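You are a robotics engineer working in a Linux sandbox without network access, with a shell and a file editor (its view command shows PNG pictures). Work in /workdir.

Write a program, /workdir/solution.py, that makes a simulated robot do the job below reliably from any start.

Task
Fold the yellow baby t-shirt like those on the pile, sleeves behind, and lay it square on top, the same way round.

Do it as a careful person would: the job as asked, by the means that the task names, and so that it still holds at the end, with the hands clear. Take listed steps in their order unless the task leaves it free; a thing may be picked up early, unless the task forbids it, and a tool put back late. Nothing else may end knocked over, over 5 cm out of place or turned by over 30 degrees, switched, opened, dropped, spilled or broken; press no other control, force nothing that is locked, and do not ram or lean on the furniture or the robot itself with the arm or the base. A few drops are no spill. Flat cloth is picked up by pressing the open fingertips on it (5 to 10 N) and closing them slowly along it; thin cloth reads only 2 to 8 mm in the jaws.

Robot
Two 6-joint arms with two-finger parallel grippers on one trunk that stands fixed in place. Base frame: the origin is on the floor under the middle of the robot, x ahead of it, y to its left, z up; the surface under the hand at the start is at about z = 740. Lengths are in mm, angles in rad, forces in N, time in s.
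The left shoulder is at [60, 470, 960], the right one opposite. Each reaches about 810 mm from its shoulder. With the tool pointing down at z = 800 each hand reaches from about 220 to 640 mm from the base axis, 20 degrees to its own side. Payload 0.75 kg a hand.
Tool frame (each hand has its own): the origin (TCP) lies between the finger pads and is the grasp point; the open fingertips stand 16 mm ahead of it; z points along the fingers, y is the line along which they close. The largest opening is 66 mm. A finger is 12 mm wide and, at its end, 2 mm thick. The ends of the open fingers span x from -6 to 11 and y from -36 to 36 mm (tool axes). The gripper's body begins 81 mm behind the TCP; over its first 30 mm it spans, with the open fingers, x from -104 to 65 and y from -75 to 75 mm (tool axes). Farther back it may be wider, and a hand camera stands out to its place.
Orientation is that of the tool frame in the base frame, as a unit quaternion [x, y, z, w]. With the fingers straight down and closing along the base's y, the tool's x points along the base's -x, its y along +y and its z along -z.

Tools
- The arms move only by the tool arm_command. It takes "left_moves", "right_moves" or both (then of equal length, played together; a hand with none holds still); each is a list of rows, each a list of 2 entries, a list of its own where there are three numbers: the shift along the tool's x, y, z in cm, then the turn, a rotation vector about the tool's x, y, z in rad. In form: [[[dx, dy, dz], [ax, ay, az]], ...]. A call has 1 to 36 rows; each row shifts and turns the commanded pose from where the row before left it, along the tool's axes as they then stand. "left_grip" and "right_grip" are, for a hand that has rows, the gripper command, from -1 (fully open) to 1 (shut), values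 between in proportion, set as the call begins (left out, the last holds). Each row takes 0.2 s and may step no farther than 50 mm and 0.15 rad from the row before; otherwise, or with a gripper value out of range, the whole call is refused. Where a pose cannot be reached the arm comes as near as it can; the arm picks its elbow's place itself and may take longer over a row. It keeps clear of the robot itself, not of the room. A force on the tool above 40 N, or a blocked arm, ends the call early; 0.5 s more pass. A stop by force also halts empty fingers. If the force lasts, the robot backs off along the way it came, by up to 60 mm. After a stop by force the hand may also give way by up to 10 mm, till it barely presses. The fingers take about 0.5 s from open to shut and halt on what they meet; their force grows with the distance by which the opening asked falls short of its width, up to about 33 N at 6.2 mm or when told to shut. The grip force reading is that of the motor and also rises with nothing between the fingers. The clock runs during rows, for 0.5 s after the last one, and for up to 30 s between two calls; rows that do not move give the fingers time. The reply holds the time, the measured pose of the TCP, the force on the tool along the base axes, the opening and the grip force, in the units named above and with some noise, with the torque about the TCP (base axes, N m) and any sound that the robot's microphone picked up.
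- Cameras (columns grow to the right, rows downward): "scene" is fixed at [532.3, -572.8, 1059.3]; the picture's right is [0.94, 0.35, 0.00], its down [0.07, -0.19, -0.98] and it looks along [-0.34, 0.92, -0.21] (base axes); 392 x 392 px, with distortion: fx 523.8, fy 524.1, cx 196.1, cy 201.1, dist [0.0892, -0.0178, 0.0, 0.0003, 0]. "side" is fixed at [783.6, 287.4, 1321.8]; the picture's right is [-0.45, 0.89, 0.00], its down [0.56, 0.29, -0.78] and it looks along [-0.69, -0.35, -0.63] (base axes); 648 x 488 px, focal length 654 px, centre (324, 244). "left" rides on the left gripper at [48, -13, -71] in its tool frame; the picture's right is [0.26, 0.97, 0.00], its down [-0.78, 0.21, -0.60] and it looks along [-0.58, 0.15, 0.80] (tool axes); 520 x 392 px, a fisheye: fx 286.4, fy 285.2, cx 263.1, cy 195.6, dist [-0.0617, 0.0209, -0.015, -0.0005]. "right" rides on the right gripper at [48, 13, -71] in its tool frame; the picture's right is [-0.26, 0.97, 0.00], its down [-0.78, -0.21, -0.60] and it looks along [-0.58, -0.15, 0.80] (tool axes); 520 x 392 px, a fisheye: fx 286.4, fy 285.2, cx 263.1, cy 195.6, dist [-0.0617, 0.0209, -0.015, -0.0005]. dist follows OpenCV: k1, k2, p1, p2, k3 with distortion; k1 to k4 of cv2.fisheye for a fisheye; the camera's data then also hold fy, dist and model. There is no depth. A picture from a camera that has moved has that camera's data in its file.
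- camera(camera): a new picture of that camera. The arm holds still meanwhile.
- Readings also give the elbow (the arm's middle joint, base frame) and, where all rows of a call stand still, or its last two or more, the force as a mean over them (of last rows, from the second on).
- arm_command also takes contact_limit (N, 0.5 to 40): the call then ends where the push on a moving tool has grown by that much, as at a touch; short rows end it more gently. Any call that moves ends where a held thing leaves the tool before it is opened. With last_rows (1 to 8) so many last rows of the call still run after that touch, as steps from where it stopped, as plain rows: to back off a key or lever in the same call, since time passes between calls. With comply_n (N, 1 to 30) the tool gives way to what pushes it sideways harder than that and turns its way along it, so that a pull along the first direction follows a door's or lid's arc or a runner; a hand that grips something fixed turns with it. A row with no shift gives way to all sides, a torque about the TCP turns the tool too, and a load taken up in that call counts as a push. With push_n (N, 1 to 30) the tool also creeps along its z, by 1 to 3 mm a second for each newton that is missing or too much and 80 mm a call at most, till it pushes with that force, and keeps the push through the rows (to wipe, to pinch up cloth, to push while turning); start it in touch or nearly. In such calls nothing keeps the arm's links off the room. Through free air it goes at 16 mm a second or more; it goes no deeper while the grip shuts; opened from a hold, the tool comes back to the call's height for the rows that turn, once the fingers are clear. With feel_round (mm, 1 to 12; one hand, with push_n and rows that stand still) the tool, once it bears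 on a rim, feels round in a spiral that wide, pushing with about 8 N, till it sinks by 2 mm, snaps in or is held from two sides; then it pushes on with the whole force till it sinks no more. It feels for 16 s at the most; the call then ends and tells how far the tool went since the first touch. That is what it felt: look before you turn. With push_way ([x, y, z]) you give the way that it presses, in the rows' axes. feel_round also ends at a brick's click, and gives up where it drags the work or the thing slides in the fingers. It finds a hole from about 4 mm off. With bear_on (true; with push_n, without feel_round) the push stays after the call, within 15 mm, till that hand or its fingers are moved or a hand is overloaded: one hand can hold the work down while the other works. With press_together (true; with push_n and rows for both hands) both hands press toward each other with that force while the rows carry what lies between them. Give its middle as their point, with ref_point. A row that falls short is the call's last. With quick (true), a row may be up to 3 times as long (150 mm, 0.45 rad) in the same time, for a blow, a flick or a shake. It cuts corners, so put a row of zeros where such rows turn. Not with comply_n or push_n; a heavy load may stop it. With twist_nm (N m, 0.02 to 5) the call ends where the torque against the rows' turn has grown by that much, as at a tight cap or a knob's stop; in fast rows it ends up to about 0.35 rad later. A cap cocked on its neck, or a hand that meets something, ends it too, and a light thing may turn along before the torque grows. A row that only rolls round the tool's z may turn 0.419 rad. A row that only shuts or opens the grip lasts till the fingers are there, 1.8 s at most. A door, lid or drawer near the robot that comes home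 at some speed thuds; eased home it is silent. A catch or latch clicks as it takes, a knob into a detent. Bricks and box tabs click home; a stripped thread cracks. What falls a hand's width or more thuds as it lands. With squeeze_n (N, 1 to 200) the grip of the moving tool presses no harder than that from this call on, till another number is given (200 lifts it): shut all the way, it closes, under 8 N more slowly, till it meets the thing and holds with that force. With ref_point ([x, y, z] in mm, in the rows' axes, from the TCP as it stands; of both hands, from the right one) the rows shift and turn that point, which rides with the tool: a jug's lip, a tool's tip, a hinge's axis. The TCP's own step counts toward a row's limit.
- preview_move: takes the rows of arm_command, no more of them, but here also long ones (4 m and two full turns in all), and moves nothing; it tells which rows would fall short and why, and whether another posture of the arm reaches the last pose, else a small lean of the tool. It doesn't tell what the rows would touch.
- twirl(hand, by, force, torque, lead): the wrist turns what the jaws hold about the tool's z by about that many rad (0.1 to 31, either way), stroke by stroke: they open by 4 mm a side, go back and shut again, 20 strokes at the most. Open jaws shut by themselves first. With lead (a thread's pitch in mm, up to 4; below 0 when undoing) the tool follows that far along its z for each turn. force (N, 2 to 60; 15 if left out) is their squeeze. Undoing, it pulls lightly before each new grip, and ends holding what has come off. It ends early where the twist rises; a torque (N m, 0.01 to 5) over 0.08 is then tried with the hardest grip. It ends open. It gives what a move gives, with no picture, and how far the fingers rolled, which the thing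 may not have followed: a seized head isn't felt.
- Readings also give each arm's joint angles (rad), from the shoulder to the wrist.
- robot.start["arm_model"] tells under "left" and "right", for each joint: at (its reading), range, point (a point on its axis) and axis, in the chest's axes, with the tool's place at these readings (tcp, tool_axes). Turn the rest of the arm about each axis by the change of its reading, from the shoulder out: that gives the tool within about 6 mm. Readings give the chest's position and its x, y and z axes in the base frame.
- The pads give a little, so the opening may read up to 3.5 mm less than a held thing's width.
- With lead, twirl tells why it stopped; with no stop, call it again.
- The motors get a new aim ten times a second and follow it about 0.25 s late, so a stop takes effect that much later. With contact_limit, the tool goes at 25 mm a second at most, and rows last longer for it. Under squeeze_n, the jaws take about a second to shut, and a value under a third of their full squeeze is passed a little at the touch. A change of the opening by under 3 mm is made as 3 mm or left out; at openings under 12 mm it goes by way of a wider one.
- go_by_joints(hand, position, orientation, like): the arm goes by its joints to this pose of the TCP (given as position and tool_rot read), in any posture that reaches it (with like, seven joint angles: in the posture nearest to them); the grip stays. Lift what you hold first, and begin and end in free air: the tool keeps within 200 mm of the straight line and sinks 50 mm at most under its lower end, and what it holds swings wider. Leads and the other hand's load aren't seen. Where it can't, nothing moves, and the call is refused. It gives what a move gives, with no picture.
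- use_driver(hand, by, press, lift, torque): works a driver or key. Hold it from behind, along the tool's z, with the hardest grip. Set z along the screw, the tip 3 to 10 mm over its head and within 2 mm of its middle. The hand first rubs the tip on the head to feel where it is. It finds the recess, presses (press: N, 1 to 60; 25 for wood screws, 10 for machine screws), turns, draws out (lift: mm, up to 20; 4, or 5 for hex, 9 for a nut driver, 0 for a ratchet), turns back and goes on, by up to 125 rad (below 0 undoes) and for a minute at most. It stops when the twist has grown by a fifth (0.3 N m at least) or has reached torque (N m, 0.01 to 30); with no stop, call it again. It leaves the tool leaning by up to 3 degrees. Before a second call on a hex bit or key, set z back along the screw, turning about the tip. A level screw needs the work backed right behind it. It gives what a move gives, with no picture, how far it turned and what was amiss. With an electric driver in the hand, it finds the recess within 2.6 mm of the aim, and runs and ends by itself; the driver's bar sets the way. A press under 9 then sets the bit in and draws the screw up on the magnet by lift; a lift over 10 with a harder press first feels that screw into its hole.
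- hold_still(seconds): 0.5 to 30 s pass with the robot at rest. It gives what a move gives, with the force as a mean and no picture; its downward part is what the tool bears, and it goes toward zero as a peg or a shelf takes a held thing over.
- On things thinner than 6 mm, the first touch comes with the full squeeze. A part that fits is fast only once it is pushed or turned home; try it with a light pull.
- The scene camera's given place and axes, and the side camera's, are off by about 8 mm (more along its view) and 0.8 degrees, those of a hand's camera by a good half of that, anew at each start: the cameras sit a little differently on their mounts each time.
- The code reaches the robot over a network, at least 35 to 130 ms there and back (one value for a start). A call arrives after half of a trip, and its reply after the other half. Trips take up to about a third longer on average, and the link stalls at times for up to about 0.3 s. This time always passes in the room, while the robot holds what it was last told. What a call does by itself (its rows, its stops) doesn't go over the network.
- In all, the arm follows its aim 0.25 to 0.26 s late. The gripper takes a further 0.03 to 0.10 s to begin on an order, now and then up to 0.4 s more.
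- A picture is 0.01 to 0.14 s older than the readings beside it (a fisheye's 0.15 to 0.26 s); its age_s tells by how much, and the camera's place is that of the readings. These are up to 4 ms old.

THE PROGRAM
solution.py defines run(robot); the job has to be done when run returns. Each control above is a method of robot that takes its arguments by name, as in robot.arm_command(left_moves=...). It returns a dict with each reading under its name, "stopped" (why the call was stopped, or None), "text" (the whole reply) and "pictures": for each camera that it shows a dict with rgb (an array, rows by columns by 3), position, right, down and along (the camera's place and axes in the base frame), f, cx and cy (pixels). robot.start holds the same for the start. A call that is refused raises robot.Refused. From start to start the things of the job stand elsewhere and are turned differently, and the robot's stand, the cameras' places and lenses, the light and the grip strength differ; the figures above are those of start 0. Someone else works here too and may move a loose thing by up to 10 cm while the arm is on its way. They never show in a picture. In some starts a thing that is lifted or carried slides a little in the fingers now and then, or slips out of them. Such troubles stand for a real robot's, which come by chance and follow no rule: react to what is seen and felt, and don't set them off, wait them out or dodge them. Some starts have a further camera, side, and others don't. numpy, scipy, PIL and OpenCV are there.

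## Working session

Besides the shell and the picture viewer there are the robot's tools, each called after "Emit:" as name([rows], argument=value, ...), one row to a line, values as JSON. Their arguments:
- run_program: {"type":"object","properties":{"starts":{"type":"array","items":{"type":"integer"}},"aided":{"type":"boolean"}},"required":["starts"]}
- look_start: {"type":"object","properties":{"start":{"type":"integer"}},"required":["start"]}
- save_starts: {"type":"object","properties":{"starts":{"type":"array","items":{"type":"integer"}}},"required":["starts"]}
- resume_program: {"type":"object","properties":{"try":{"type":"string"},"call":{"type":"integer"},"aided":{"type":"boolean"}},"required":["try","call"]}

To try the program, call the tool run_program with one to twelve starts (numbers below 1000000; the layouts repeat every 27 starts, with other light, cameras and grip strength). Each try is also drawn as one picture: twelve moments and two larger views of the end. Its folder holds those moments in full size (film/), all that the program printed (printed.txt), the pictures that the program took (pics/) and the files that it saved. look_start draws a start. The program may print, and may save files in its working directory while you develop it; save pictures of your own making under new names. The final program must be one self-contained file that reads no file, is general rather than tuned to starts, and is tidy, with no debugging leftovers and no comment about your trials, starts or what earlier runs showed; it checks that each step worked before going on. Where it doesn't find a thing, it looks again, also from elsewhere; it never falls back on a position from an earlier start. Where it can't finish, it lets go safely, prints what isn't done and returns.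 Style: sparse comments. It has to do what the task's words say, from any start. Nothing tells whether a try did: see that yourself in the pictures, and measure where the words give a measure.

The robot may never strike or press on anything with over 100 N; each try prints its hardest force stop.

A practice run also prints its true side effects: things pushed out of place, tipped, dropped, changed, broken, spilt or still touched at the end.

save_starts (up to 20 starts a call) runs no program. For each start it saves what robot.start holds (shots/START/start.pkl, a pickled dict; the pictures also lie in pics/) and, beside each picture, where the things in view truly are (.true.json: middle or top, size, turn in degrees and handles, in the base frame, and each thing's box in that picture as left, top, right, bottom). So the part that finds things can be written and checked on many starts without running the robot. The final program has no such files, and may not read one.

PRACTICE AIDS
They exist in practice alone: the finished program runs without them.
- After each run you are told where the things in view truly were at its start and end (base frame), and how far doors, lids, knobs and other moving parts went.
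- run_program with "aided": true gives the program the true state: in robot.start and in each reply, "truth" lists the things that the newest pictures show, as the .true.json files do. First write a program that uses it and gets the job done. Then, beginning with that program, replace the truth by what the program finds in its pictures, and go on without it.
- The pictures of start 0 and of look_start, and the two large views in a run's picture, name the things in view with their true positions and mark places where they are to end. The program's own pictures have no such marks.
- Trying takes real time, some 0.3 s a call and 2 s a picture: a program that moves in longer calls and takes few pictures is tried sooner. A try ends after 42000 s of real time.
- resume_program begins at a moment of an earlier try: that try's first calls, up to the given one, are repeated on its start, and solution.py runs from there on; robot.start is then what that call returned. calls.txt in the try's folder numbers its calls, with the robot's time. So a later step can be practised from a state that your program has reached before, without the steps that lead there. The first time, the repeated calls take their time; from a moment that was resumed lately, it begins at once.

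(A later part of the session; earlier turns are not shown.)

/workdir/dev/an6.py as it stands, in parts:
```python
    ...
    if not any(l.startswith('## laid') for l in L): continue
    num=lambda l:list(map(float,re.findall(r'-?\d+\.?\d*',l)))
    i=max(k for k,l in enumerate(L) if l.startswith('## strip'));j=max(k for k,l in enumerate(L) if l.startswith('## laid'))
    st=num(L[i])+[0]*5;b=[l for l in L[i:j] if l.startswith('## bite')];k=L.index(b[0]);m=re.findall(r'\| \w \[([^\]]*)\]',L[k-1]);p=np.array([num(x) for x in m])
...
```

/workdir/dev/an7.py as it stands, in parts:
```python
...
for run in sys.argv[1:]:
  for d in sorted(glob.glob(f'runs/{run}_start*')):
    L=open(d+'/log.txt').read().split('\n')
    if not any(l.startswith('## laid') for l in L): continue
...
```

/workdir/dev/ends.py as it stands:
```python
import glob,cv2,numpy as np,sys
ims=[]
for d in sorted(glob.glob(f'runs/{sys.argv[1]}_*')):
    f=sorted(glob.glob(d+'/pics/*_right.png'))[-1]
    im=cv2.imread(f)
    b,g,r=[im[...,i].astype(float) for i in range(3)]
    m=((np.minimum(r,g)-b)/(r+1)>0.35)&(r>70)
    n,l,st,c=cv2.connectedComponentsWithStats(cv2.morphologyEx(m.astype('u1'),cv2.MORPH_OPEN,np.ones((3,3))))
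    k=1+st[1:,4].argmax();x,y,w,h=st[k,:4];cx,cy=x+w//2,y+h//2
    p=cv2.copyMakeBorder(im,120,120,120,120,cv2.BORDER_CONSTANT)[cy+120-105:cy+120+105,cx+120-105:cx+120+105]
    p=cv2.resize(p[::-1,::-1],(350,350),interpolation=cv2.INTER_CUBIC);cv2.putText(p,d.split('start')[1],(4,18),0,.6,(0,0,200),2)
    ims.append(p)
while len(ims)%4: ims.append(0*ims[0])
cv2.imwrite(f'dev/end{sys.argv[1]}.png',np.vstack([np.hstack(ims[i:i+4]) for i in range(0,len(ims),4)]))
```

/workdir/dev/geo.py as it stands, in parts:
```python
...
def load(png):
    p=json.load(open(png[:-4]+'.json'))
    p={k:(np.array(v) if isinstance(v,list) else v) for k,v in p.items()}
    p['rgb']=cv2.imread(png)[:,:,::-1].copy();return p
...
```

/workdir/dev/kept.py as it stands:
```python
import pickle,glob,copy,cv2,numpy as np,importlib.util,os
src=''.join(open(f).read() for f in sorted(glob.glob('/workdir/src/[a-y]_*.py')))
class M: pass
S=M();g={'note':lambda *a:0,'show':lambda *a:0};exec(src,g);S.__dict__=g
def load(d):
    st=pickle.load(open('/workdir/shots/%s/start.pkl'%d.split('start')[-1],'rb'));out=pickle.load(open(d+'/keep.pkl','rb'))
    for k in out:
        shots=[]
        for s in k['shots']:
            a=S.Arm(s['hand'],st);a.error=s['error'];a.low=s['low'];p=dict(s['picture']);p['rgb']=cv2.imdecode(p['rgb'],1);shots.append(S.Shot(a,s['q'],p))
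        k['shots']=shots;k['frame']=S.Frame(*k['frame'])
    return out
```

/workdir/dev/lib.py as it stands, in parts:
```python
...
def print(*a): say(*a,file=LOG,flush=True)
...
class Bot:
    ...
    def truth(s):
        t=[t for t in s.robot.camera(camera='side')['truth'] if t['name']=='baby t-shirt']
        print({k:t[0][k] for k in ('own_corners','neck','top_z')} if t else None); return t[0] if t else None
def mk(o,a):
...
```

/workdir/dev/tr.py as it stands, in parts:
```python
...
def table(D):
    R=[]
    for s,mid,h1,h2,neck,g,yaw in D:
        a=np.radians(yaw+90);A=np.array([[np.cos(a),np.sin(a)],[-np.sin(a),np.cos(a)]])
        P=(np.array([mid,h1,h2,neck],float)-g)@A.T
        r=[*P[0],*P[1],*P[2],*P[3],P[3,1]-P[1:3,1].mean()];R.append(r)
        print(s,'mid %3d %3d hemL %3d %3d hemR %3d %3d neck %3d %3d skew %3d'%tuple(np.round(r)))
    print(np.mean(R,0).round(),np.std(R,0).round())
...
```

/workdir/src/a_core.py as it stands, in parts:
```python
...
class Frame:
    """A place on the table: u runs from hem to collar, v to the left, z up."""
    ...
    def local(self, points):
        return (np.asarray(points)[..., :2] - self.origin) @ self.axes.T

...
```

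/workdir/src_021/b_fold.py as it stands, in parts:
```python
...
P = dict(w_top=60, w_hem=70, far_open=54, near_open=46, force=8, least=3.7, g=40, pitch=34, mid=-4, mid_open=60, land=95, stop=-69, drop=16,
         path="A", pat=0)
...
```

```bash
cd /workdir; cat > dev/an8.py <<'E'
import sys,glob,re,ast;sys.path.insert(0,'dev')
from kept import *
num=lambda l:list(map(float,re.findall(r'-?\d+\.?\d*',l)))
R=[]
for run in sys.argv[1:]:
  for d in sorted(glob.glob(f'runs/{run}_start*')):
    L=open(d+'/log.txt').read().split('\n')
    if not any(l.startswith('## laid') for l in L): continue
    i=max(k for k,l in enumerate(L) if l.startswith('## strip'));j=max(k for k,l in enumerate(L) if l.startswith('## laid'))
    s1=max(k for k,l in enumerate(L) if l.startswith('## side1'));a=max(k for k in range(s1) if L[k].startswith('## again'))
    f1=S.Frame(*num(L[a])[1:4]);c1=f1.local(np.array(ast.literal_eval(L[a+1][5:])['own_corners']))
    st=num(L[i]);f=S.Frame(*st[:3]);t=ast.literal_eval(L[i+1][5:]);c=f.local(np.array(t['own_corners']))
    u=ast.literal_eval(L[j+1][5:]);g=ast.literal_eval(L[j+2][5:]);pf=S.Frame(*g['centre'][:2],g['yaw']+90);e=pf.local(np.array(u['own_corners']))
    b=num([l for l in L[i:j] if l.startswith('## held')][0])
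    r=[c1[1,1],c1[2,1],st[3],st[5],c[0,1],c[1,1],t['own_corners'][0][2]-740,t['own_corners'][1][2]-740,c[3,1],c[2,1],*b,e[0,1],e[1,1],e[3,1],e[2,1],pf.local(u['neck'])[1]];R.append(r)
    print(d[5:].replace('_start',':').ljust(9),'1st hem %3d slv %3d| w %d %d hem %3d %3d z %2d %2d slv %3d %3d | held %.1f %.1f | hem %3d %3d slv %3d %3d neck %3d'%tuple(r))
print(np.mean(R,0).round(),np.std(R,0).round())
E
python3 dev/an8.py 023 030 038
```

```text
023:81    1st hem -61 slv  57| w 150 128 hem  28 -70 z  2  2 slv -34  58 | held 6.4 7.0 | hem  65 -58 slv -31  32 neck   2
023:82    1st hem -23 slv  23| w 140 128 hem  19 -31 z  2  2 slv -35  12 | held 7.0 5.9 | hem  36 -52 slv -52   4 neck  -5
023:83    1st hem   7 slv  -1| w 104 118 hem -12  13 z 10  1 slv -27   1 | held 6.5 2.7 | hem  34 -41 slv -47 -28 neck  -8
023:84    1st hem -14 slv  35| w 142 130 hem  13 -33 z  2  1 slv -41  40 | held 7.4 6.9 | hem  28 -48 slv -22  31 neck  -6
023:85    1st hem -30 slv   2| w 136 126 hem  19 -16 z  2  2 slv -32   3 | held 6.5 6.5 | hem  54 -37 slv -45 -12 neck -27
023:86    1st hem -18 slv  43| w 139 132 hem  46 -28 z  2  1 slv -11  55 | held 6.8 6.5 | hem  52 -51 slv  -7  37 neck  10
023:87    1st hem -12 slv  34| w 136 130 hem  13 -34 z  2  2 slv -37  27 | held 6.3 6.6 | hem  21 -62 slv -45  34 neck -14
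023:88    1st hem -12 slv  27| w 124 118 hem  12 -11 z  2  2 slv -36  22 | held 6.4 5.4 | hem  89 -39 slv -35  31 neck  11
023:89    1st hem -17 slv  -7| w 150 132 hem  36 -44 z  2  1 slv -23  -9 | held 5.8 5.0 | hem  61 -60 slv -39 -33 neck   7
023:90    1st hem -50 slv -11| w 174 154 hem  57 -74 z  2  2 slv -33 -21 | held 6.2 6.5 | hem  92 -85 slv   0 -34 neck  13
023:94    1st hem -42 slv   7| w 154 140 hem  32 -72 z  2  2 slv -45 -10 | held 6.3 6.3 | hem  72 -50 slv -17  -8 neck   6
023:95    1st hem -30 slv  19| w 152 138 hem  40 -48 z  2  2 slv -26   2 | held 6.7 7.0 | hem  57 -66 slv -15 -13 neck   1
030:100   1st hem  12 slv  57| w 122 120 hem  15  -3 z  2  2 slv  -6  55 | held 7.0 6.3 | hem  79 -22 slv -25   8 neck  -4
030:101   1st hem   0 slv   2| w 138 128 hem  19 -23 z  2  1 slv -42   0 | held 7.2 6.6 | hem  43 -54 slv -54   8 neck -16
030:102   1st hem -18 slv  29| w 154 144 hem  42 -37 z  2  2 slv  -7  28 | held 4.9 6.1 | hem  73 -55 slv  22   3 neck  13
030:103   1st hem -13 slv  31| w 131 142 hem  13 -17 z  2  1 slv -19  28 | held 6.5 6.2 | hem  57 -28 slv -13   5 neck   5
030:104   1st hem   0 slv  42| w 146 138 hem  31 -27 z  2  1 slv -28  22 | held 6.6 7.4 | hem  83 -40 slv -34  23 neck   0
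030:105   1st hem   2 slv  -3| w 124 128 hem   6  -5 z  2  2 slv -41  -4 | held 7.0 6.7 | hem  32 -13 slv -41   6 neck   8
030:106   1st hem   7 slv  36| w 124 136 hem   5 -11 z  2  2 slv -23  38 | held 6.6 4.9 | hem  48 -56 slv  -1  -7 neck   7
030:107   1st hem   1 slv  26| w 133 144 hem  13 -17 z  2  1 slv  -1  37 | held 6.1 4.7 | hem  45 -44 slv  24  -3 neck   3
030:96    1st hem  -4 slv  17| w 128 132 hem  17   0 z  2  2 slv -27  12 | held 7.3 5.2 | hem  57 -32 slv -24   6 neck   9
030:97    1st hem  -5 slv -13| w 149 134 hem  53 -16 z  9  1 slv -28 -26 | held 8.2 6.6 | hem  94 -56 slv -27  -5 neck  10
030:98    1st hem -16 slv  50| w 135 126 hem  17 -37 z  8  2 slv -28  56 | held 4.4 7.2 | hem  19 -48 slv -29  28 neck  -1
030:99    1st hem  -2 slv  22| w 132 134 hem  18 -11 z  2  1 slv -36  16 | held 6.5 4.8 | hem  57 -47 slv -13  17 neck  14
038:2711  1st hem   1 slv  39| w 131 132 hem  11 -25 z  2  1 slv -36  34 | held 7.0 4.8 | hem  46 -50 slv -33  -7 neck  14
038:2720  1st hem  -9 slv -19| w 124 124 hem   0 -16 z  2  1 slv -18 -28 | held 7.0 6.9 | hem  34 -51 slv -28 -17 neck  -2
[-14.  21. 137. 132.  22. -27.   3.   2. -28.  17.   7.   6.  55. -48.
 -25.   4.   2.] [18. 22. 14.  8. 16. 21.  2.  0. 11. 25.  1.  1. 21. 14. 20. 21. 10.]
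```

```bash
cd /workdir; cat runs/039_start2712/pics/$(ls runs/039_start2712/pics | grep right.json | tail -1) | tr -d ' \n'; cat > dev/topend.py <<'E'
import glob,cv2,numpy as np,sys,json
def top(f,z=790):
    p=json.load(open(f[:-3]+'json'));im=cv2.imread(f);A=np.array([p[k] for k in('right','down','along')])
    def samp(P):
        x,y,w=np.moveaxis((P-p['position'])@A.T,-1,0);r=np.hypot(x,y);t=np.arctan2(r,w);d=t*np.polyval(np.r_[p['dist'][::-1],1],t*t)/r;d[t>1.15]=99
        return cv2.remap(im,(p['cx']+p['f']*d*x).astype('f4'),(p['cy']+p['fy']*d*y).astype('f4'),cv2.INTER_CUBIC)
    X,Y=np.meshgrid(np.arange(150,700,2.),np.arange(-700,100,2.),indexing='ij');t=samp(np.dstack([X,Y,0*X+z])).astype(float)
    m=((np.minimum(t[...,2],t[...,1])-t[...,0])/(t[...,2]+1)>0.33)&(t[...,2]>70)&(t[...,2]>t[...,1]*.9)
    c=max(cv2.findContours(m.astype('u1'),0,1)[0],key=cv2.contourArea)[:,0];P=np.c_[X[c[:,1],c[:,0]],Y[c[:,1],c[:,0]]]
    (cx,cy),(a,b),ang=cv2.minAreaRect(P.astype('f4'))
    if abs(ang)>45: ang-=90*np.sign(ang);a,b=b,a
    co,si=np.cos(np.radians(ang)),np.sin(np.radians(ang));U,V=np.meshgrid(np.arange(110,-110,-.5),np.arange(110,-110,-.5),indexing='ij')
    o=samp(np.dstack([cx+U*co-V*si,cy+U*si+V*co,0*U+z]));o=np.clip(o*(215/np.percentile(o,90)),0,255).astype('u1')
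    for k in range(0,440,20): o[::20,k]=(255,0,0);o[1::20,k]=(255,0,0)
    cv2.putText(o,'%s %dx%d'%(f.split('start')[1].split('/')[0],a,b),(4,16),0,.55,(0,0,200),2);return o
ims=[top(sorted(glob.glob(f'runs/{d}/pics/*_right.png'))[-1]) for d in sys.argv[1:]]
while len(ims)%3: ims.append(0*ims[0])
cv2.imwrite('dev/v.png',np.vstack([np.hstack(ims[i:i+3]) for i in range(0,len(ims),3)]))
E
python3 dev/topend.py 039_start2712 039_start2716 032_start2720
```

```text
{"position":[426.5,-294.4,1097.0],"right":[0.3241,0.9433,-0.0715],"down":[0.8812,-0.2735,0.3856],"along":[0.3442,-0.188,-0.9199],"f":286.4,"cx":263.1,"cy":195.6,"fy":285.2,"dist":[-0.0617,0.0209,-0.015,-0.0005],"model":"fisheye","age_s":0.164}
```

View /workdir/dev/v.png

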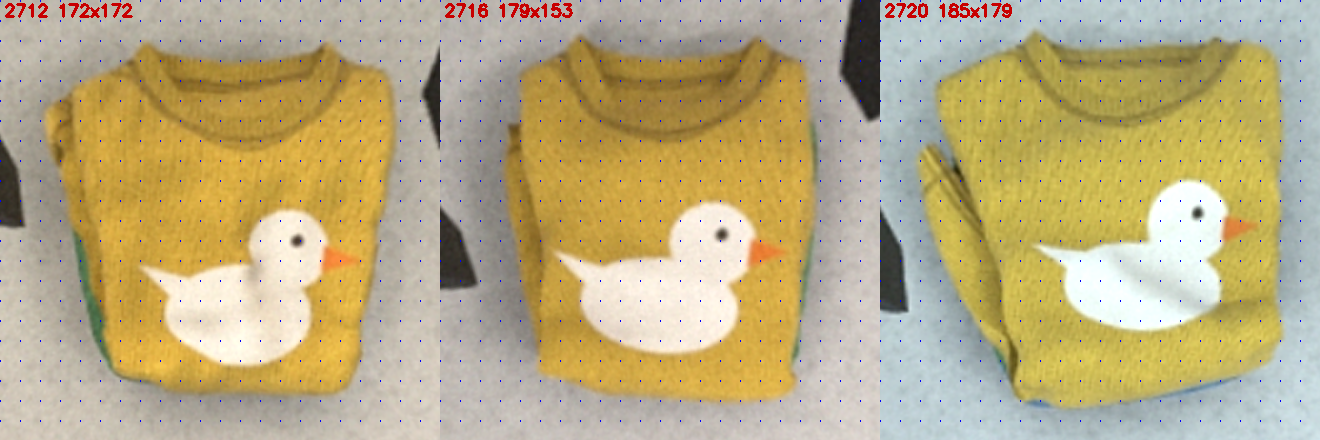

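Emit:
run_program(starts=[54000,81002,108004,135006,162009,189011,216014,243020,270023,297025,324026,351022])

```text
start 54000: the program ran to its end; ended at 183 s after 107 calls; force stops 0; side effects: none; picture: runs/040_start54000/film.png
truly, at the start (base frame, mm): baby t-shirt middle [462.0, 69.0, 742.0], its own corners (two of the hem, then the upper outer ends) [[276.0, 199.0, 742.0], [283.0, -70.0, 744.0], [554.0, -138.0, 743.0], [544.0, 280.0, 743.0]], the middle of its top edge [622.0, 73.0, 742.0], 100% lying open; folded baby t-shirt middle [339.0, -351.0, 770.0], turned -54.0 degrees; folded baby t-shirt middle [340.0, -361.0, 750.0], turned -57.0 degrees
truly, at the end (base frame, mm): baby t-shirt middle [339.0, -342.0, 794.0], its own corners (two of the hem, then the upper outer ends) [[356.0, -259.0, 791.0], [408.0, -325.0, 789.0], [368.0, -308.0, 784.0], [403.0, -350.0, 801.0]], the middle of its top edge [413.0, -293.0, 782.0], 28% lying open; folded baby t-shirt middle [343.0, -340.0, 770.0], turned -59.0 degrees; folded baby t-shirt middle [342.0, -343.0, 750.0], turned -59.0 degrees
The shirt lies folded on the pile, within 6 mm of its edges and size.

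start 81002: the program ran to its end; ended at 214 s after 119 calls; force stops 0; side effects: none; picture: runs/040_start81002/film.png
truly, at the start (base frame, mm): baby t-shirt middle [409.0, -41.0, 742.0], its own corners (two of the hem, then the upper outer ends) [[228.0, 95.0, 742.0], [225.0, -174.0, 744.0], [494.0, -251.0, 743.0], [498.0, 167.0, 743.0]], the middle of its top edge [569.0, -42.0, 742.0], 100% lying open; folded baby t-shirt middle [337.0, -366.0, 770.0], turned -61.0 degrees; folded baby t-shirt middle [337.0, -372.0, 750.0], turned -64.0 degrees
truly, at the end (base frame, mm): baby t-shirt middle [318.0, -370.0, 795.0], its own corners (two of the hem, then the upper outer ends) [[363.0, -325.0, 782.0], [387.0, -385.0, 785.0], [353.0, -331.0, 792.0], [383.0, -352.0, 781.0]], the middle of its top edge [396.0, -333.0, 782.0], 28% lying open; folded baby t-shirt middle [327.0, -373.0, 770.0], turned -71.0 degrees; folded baby t-shirt middle [327.0, -369.0, 750.0], turned -71.0 degrees
The shirt lies folded on the pile, within 13 mm of its edges and size.

start 108004: the program ran to its end; ended at 150 s after 90 calls; force stops 0; side effects: none; picture: runs/040_start108004/film.png
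truly, at the start (base frame, mm): baby t-shirt middle [441.0, 34.0, 742.0], its own corners (two of the hem, then the upper outer ends) [[265.0, 176.0, 742.0], [253.0, -93.0, 744.0], [519.0, -179.0, 743.0], [537.0, 239.0, 743.0]], the middle of its top edge [601.0, 27.0, 742.0], 100% lying open; folded baby t-shirt middle [477.0, -348.0, 770.0], turned -72.0 degrees; folded baby t-shirt middle [477.0, -351.0, 750.0], turned -75.0 degrees; pack of baby wipes middle [780.0, 430.0, 766.0], turned -96.0 degrees
truly, at the end (base frame, mm): baby t-shirt middle [477.0, -345.0, 795.0], its own corners (two of the hem, then the upper outer ends) [[527.0, -248.0, 774.0], [522.0, -376.0, 787.0], [506.0, -328.0, 785.0], [531.0, -369.0, 793.0]], the middle of its top edge [566.0, -316.0, 779.0], 28% lying open; folded baby t-shirt middle [478.0, -343.0, 770.0], turned -75.0 degrees; folded baby t-shirt middle [478.0, -342.0, 750.0], turned -77.0 degrees; rubber duck middle [800.0, -410.0, 778.0], turned -125.0 degrees
The shirt lies folded on the pile, within 9 mm of its edges and size.

start 135006: the program ran to its end; ended at 179 s after 107 calls; force stops 0; side effects: none; picture: runs/040_start135006/film.png
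truly, at the start (base frame, mm): baby t-shirt middle [471.0, -39.0, 742.0], its own corners (two of the hem, then the upper outer ends) [[270.0, 64.0, 742.0], [314.0, -201.0, 744.0], [593.0, -230.0, 743.0], [523.0, 182.0, 743.0]], the middle of its top edge [630.0, -12.0, 742.0], 100% lying open; folded baby t-shirt middle [422.0, -417.0, 770.0], turned -94.0 degrees; folded baby t-shirt middle [418.0, -429.0, 750.0], turned -97.0 degrees
truly, at the end (base frame, mm): baby t-shirt middle [410.0, -419.0, 794.0], its own corners (two of the hem, then the upper outer ends) [[464.0, -388.0, 798.0], [462.0, -459.0, 785.0], [474.0, -409.0, 785.0], [437.0, -475.0, 799.0]], the middle of its top edge [500.0, -440.0, 782.0], 28% lying open; folded baby t-shirt middle [417.0, -414.0, 770.0], turned -99.0 degrees; folded baby t-shirt middle [416.0, -423.0, 750.0], turned -99.0 degrees
The shirt lies folded on the pile, within 13 mm of its edges and size.

start 162009: the program ran to its end; ended at 163 s after 93 calls; force stops 0; side effects: none; picture: runs/040_start162009/film.png
truly, at the start (base frame, mm): baby t-shirt middle [393.0, -4.0, 742.0], its own corners (two of the hem, then the upper outer ends) [[188.0, 92.0, 742.0], [242.0, -172.0, 744.0], [521.0, -192.0, 743.0], [438.0, 218.0, 743.0]], the middle of its top edge [551.0, 28.0, 742.0], 100% lying open; folded baby t-shirt middle [402.0, -439.0, 770.0], turned -122.0 degrees; folded baby t-shirt middle [393.0, -444.0, 750.0], turned -125.0 degrees
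truly, at the end (base frame, mm): baby t-shirt middle [402.0, -429.0, 794.0], its own corners (two of the hem, then the upper outer ends) [[484.0, -416.0, 786.0], [433.0, -490.0, 783.0], [457.0, -428.0, 796.0], [430.0, -485.0, 796.0]], the middle of its top edge [475.0, -479.0, 782.0], 29% lying open; folded baby t-shirt middle [408.0, -435.0, 770.0], turned -125.0 degrees; folded baby t-shirt middle [405.0, -435.0, 750.0], turned -126.0 degrees
The shirt lies folded on the pile, within 10 mm of its edges and size.

start 189011: the program ran to its end; ended at 196 s after 119 calls; force stops 0; side effects: none; picture: runs/040_start189011/film.png
truly, at the start (base frame, mm): baby t-shirt middle [414.0, 14.0, 742.0], its own corners (two of the hem, then the upper outer ends) [[235.0, 153.0, 742.0], [229.0, -116.0, 744.0], [496.0, -197.0, 743.0], [506.0, 221.0, 743.0]], the middle of its top edge [574.0, 10.0, 742.0], 100% lying open; folded baby t-shirt middle [405.0, -369.0, 770.0], turned -97.0 degrees; folded baby t-shirt middle [401.0, -383.0, 750.0], turned -100.0 degrees
truly, at the end (base frame, mm): baby t-shirt middle [402.0, -368.0, 794.0], its own corners (two of the hem, then the upper outer ends) [[477.0, -328.0, 784.0], [453.0, -402.0, 785.0], [464.0, -387.0, 783.0], [459.0, -404.0, 796.0]], the middle of its top edge [491.0, -379.0, 782.0], 30% lying open; folded baby t-shirt middle [406.0, -366.0, 770.0], turned -102.0 degrees; folded baby t-shirt middle [405.0, -377.0, 750.0], turned -102.0 degrees; rubber duck middle [750.0, -410.0, 778.0], turned -125.0 degrees
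The shirt lies folded on the pile, within 16 mm of its edges and size.

start 216014: the program ran to its end; ended at 172 s after 103 calls; force stops 0; side effects: none; picture: runs/040_start216014/film.png
truly, at the start (base frame, mm): baby t-shirt middle [383.0, -84.0, 742.0], its own corners (two of the hem, then the upper outer ends) [[223.0, 76.0, 742.0], [184.0, -190.0, 744.0], [440.0, -303.0, 743.0], [501.0, 110.0, 743.0]], the middle of its top edge [543.0, -107.0, 742.0], 100% lying open; folded baby t-shirt middle [456.0, -505.0, 770.0], turned -119.0 degrees; folded baby t-shirt middle [449.0, -512.0, 750.0], turned -121.0 degrees
truly, at the end (base frame, mm): baby t-shirt middle [457.0, -502.0, 793.0], its own corners (two of the hem, then the upper outer ends) [[519.0, -490.0, 790.0], [491.0, -562.0, 785.0], [493.0, -531.0, 781.0], [490.0, -560.0, 801.0]], the middle of its top edge [537.0, -550.0, 782.0], 30% lying open; folded baby t-shirt middle [466.0, -504.0, 770.0], turned -122.0 degrees; folded baby t-shirt middle [461.0, -506.0, 750.0], turned -124.0 degrees; rubber duck middle [750.0, -560.0, 778.0], turned -125.0 degrees; cotton bud pot middle [740.0, -700.0, 787.0], turned -70.0 degrees
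The shirt lies folded on the pile, within 10 mm of its edges and size.

start 243020: the program ran to its end; ended at 178 s after 103 calls; force stops 0; side effects: none; picture: runs/040_start243020/film.png
truly, at the start (base frame, mm): baby t-shirt middle [457.0, -86.0, 742.0], its own corners (two of the hem, then the upper outer ends) [[244.0, -10.0, 742.0], [322.0, -268.0, 744.0], [602.0, -261.0, 743.0], [480.0, 139.0, 743.0]], the middle of its top edge [611.0, -39.0, 742.0], 100% lying open; folded baby t-shirt middle [518.0, -491.0, 770.0], turned -87.0 degrees; folded baby t-shirt middle [516.0, -499.0, 750.0], turned -90.0 degrees
truly, at the end (base frame, mm): baby t-shirt middle [511.0, -493.0, 795.0], its own corners (two of the hem, then the upper outer ends) [[570.0, -451.0, 788.0], [555.0, -519.0, 788.0], [541.0, -494.0, 794.0], [561.0, -533.0, 791.0]], the middle of its top edge [605.0, -493.0, 781.0], 28% lying open; folded baby t-shirt middle [515.0, -489.0, 770.0], turned -91.0 degrees; folded baby t-shirt middle [514.0, -493.0, 750.0], turned -92.0 degrees
The shirt lies folded on the pile, within 11 mm of its edges and size.

start 270023: the program ran to its end; ended at 180 s after 107 calls; force stops 0; side effects: none; picture: runs/040_start270023/film.png
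truly, at the start (base frame, mm): baby t-shirt middle [480.0, 113.0, 742.0], its own corners (two of the hem, then the upper outer ends) [[300.0, 250.0, 742.0], [296.0, -19.0, 744.0], [564.0, -97.0, 743.0], [570.0, 321.0, 743.0]], the middle of its top edge [640.0, 110.0, 742.0], 100% lying open; folded baby t-shirt middle [417.0, -300.0, 770.0], turned -72.0 degrees; folded baby t-shirt middle [417.0, -303.0, 750.0], turned -74.0 degrees
truly, at the end (base frame, mm): baby t-shirt middle [411.0, -306.0, 793.0], its own corners (two of the hem, then the upper outer ends) [[474.0, -249.0, 785.0], [480.0, -323.0, 791.0], [466.0, -292.0, 787.0], [468.0, -323.0, 802.0]], the middle of its top edge [491.0, -290.0, 782.0], 28% lying open; folded baby t-shirt middle [412.0, -300.0, 770.0], turned -77.0 degrees; folded baby t-shirt middle [412.0, -298.0, 750.0], turned -78.0 degrees
The shirt lies folded on the pile, within 13 mm of its edges and size.

start 297025: the program ran to its end; ended at 207 s after 114 calls; force stops 0; side effects: none; picture: runs/040_start297025/film.png
truly, at the start (base frame, mm): baby t-shirt middle [449.0, -59.0, 742.0], its own corners (two of the hem, then the upper outer ends) [[247.0, 42.0, 742.0], [293.0, -223.0, 744.0], [572.0, -250.0, 743.0], [500.0, 161.0, 743.0]], the middle of its top edge [608.0, -32.0, 742.0], 100% lying open; folded baby t-shirt middle [324.0, -404.0, 770.0], turned -100.0 degrees; folded baby t-shirt middle [319.0, -420.0, 750.0], turned -102.0 degrees
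truly, at the end (base frame, mm): baby t-shirt middle [314.0, -406.0, 795.0], its own corners (two of the hem, then the upper outer ends) [[389.0, -385.0, 790.0], [358.0, -468.0, 786.0], [360.0, -405.0, 786.0], [365.0, -439.0, 796.0]], the middle of its top edge [406.0, -412.0, 782.0], 29% lying open; folded baby t-shirt middle [323.0, -407.0, 770.0], turned -105.0 degrees; folded baby t-shirt middle [321.0, -417.0, 750.0], turned -105.0 degrees
The shirt lies folded on the pile, within 10 mm of its edges and size.

start 324026: the program ran to its end; ended at 168 s after 99 calls; force stops 0; side effects: none; picture: runs/040_start324026/film.png
truly, at the start (base frame, mm): baby t-shirt middle [404.0, -45.0, 742.0], its own corners (two of the hem, then the upper outer ends) [[217.0, 83.0, 742.0], [226.0, -186.0, 744.0], [498.0, -251.0, 743.0], [484.0, 167.0, 743.0]], the middle of its top edge [564.0, -39.0, 742.0], 100% lying open
truly, at the end (base frame, mm): baby t-shirt middle [464.0, -395.0, 795.0], its own corners (two of the hem, then the upper outer ends) [[498.0, -354.0, 800.0], [537.0, -442.0, 784.0], [478.0, -369.0, 806.0], [524.0, -420.0, 797.0]], the middle of its top edge [548.0, -366.0, 782.0], 28% lying open; folded baby t-shirt middle [466.0, -390.0, 770.0], turned -74.0 degrees; folded baby t-shirt middle [466.0, -388.0, 750.0], turned -75.0 degrees; rubber duck middle [800.0, -460.0, 778.0], turned -125.0 degrees
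The shirt lies folded on the pile, within 6 mm of its edges and size.

start 351022: the program ran to its end; ended at 205 s after 116 calls; force stops 0; side effects: none; picture: runs/040_start351022/film.png
truly, at the start (base frame, mm): baby t-shirt middle [381.0, 123.0, 742.0], its own corners (two of the hem, then the upper outer ends) [[184.0, 237.0, 742.0], [215.0, -31.0, 744.0], [491.0, -74.0, 743.0], [444.0, 341.0, 743.0]], the middle of its top edge [540.0, 142.0, 742.0], 100% lying open; folded baby t-shirt middle [322.0, -308.0, 770.0], turned -75.0 degrees; folded baby t-shirt middle [323.0, -311.0, 750.0], turned -78.0 degrees
truly, at the end (base frame, mm): baby t-shirt middle [317.0, -310.0, 794.0], its own corners (two of the hem, then the upper outer ends) [[351.0, -249.0, 784.0], [377.0, -307.0, 783.0], [357.0, -271.0, 787.0], [373.0, -335.0, 798.0]], the middle of its top edge [410.0, -301.0, 782.0], 29% lying open; folded baby t-shirt middle [324.0, -311.0, 770.0], turned -79.0 degrees; folded baby t-shirt middle [325.0, -308.0, 750.0], turned -80.0 degrees
The shirt lies folded on the pile, within 6 mm of its edges and size.
```

```bash
cd /workdir; n=$(ls runs | tail -1 | cut -c1-3); echo $n; python3 dev/ends.py $n; cp dev/end$n.png dev/v2.png
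```

```text
040
```

View /workdir/dev/v2.png

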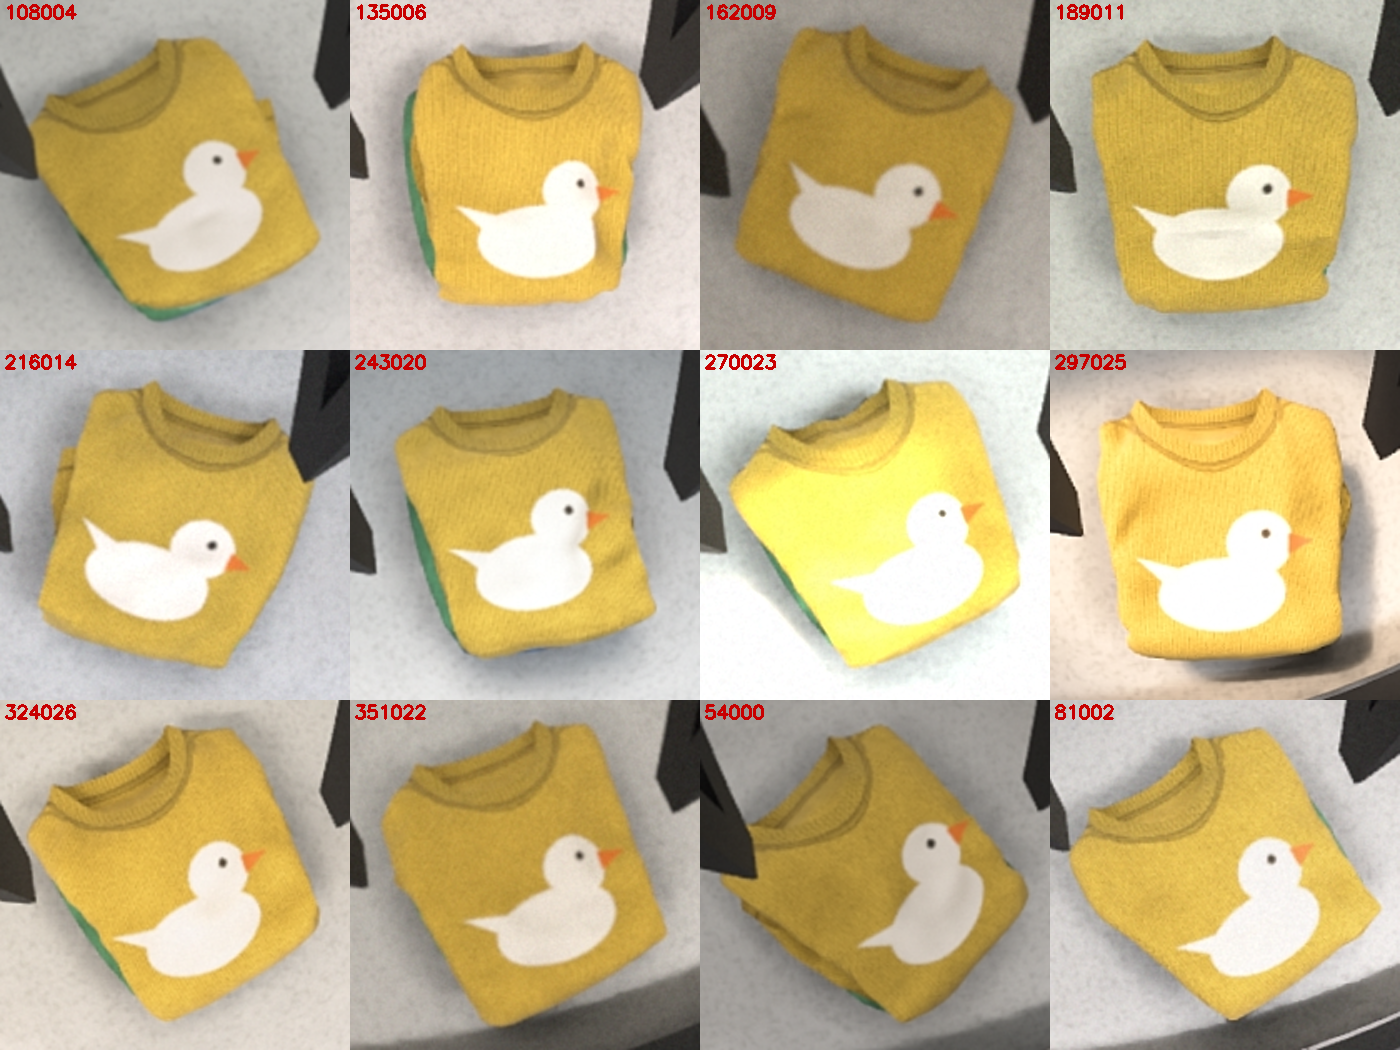

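```bash
cd /workdir; sed -i "s|    cv2.putText(o,|    print(f.split('start')[1].split('/')[0],'%dx%d'%(a+2,b+2),end='; ');cv2.putText(o,|" dev/topend.py; python3 dev/topend.py $(ls runs | grep -E "^0(39|40)"); echo; python3 dev/topend.py 040_start108004 040_start216014 040_start54000 040_start297025 040_start189011 039_start2703 >/dev/null; python3 - <<'E'
import sys;sys.path.insert(0,'/workdir/dev')
from tr import table
table([(54000,(339,-342),(356,-259),(408,-325),(413,-293),(343,-340),-59),
(81002,(318,-370),(363,-325),(387,-385),(396,-333),(327,-373),-71),
(108004,(477,-345),(527,-248),(522,-376),(566,-316),(478,-343),-75),
(135006,(410,-419),(464,-388),(462,-459),(500,-440),(417,-414),-99),
(162009,(402,-429),(484,-416),(433,-490),(475,-479),(408,-435),-125),
(189011,(402,-368),(477,-328),(453,-402),(491,-379),(406,-366),-102),
(216014,(457,-502),(519,-490),(491,-562),(537,-550),(466,-504),-122),
(243020,(511,-493),(570,-451),(555,-519),(605,-493),(515,-489),-91),
(270023,(411,-306),(474,-249),(480,-323),(491,-290),(412,-300),-77),
(297025,(314,-406),(389,-385),(358,-468),(406,-412),(323,-407),-105),
(324026,(464,-395),(498,-354),(537,-442),(548,-366),(466,-390),-74),
(351022,(317,-310),(351,-249),(377,-307),(410,-301),(324,-311),-79)])
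E
cmp solution.py dev/final_039.py && echo unchanged
```

```text
2701 186x171; 2703 192x183; 2705 186x181; 2707 192x160; 2708 178x168; 2710 187x168; 2712 174x174; 2715 189x176; 2716 181x155; 2718 178x167; 2719 181x171; 2721 177x166; 108004 185x165; 135006 182x161; 162009 179x162; 189011 186x183; 216014 181x169; 243020 182x160; 270023 182x182; 297025 188x171; 324026 178x165; 351022 186x163; 54000 176x159; 81002 178x170; 
54000 mid  -4   0 hemL  53  63 hemR  63 -21 neck  84   4 skew -17
81002 mid  -8   6 hemL  50  34 hemR  53 -31 neck  78  15 skew  14
108004 mid  -1  -2 hemL  72  79 hemR  34 -43 neck  92   3 skew -15
135006 mid  -6  -6 hemL  42  33 hemR  51 -37 neck  86 -13 skew -11
162009 mid  -8   1 hemL  51  59 hemR  52 -31 neck  80   2 skew -12
189011 mid  -3  -3 hemL  62  52 hemR  53 -25 neck  86   5 skew  -8
216014 mid  -9  -3 hemL  38  40 hemR  52 -36 neck  85  -1 skew  -3
243020 mid  -4  -4 hemL  54  39 hemR  41 -29 neck  90  -2 skew  -7
270023 mid  -2  -6 hemL  72  36 hemR  61 -38 neck  79  -8 skew  -7
297025 mid  -9  -1 hemL  58  38 hemR  50 -50 neck  81  17 skew  22
324026 mid  -3  -4 hemL  41  26 hemR  54 -70 neck  85   0 skew  22
351022 mid  -7   2 hemL  38  56 hemR  53  -6 neck  86  -7 skew -31
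[ -5.  -2.  53.  46.  51. -35.  84.   1.  -4.] [ 2.  3. 11. 15.  8. 15.  4.  8. 15.]
unchanged
```

View /workdir/dev/v.png

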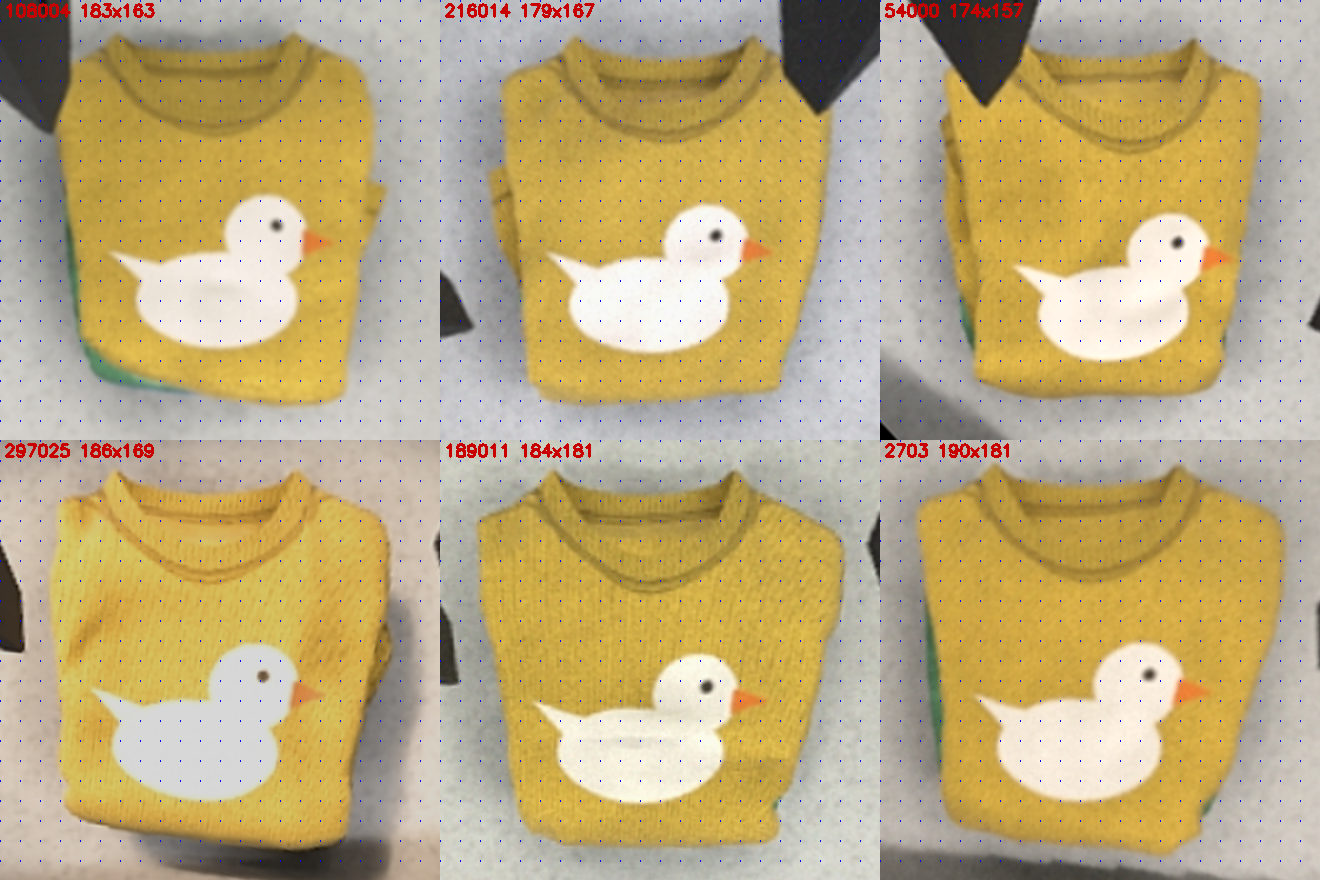

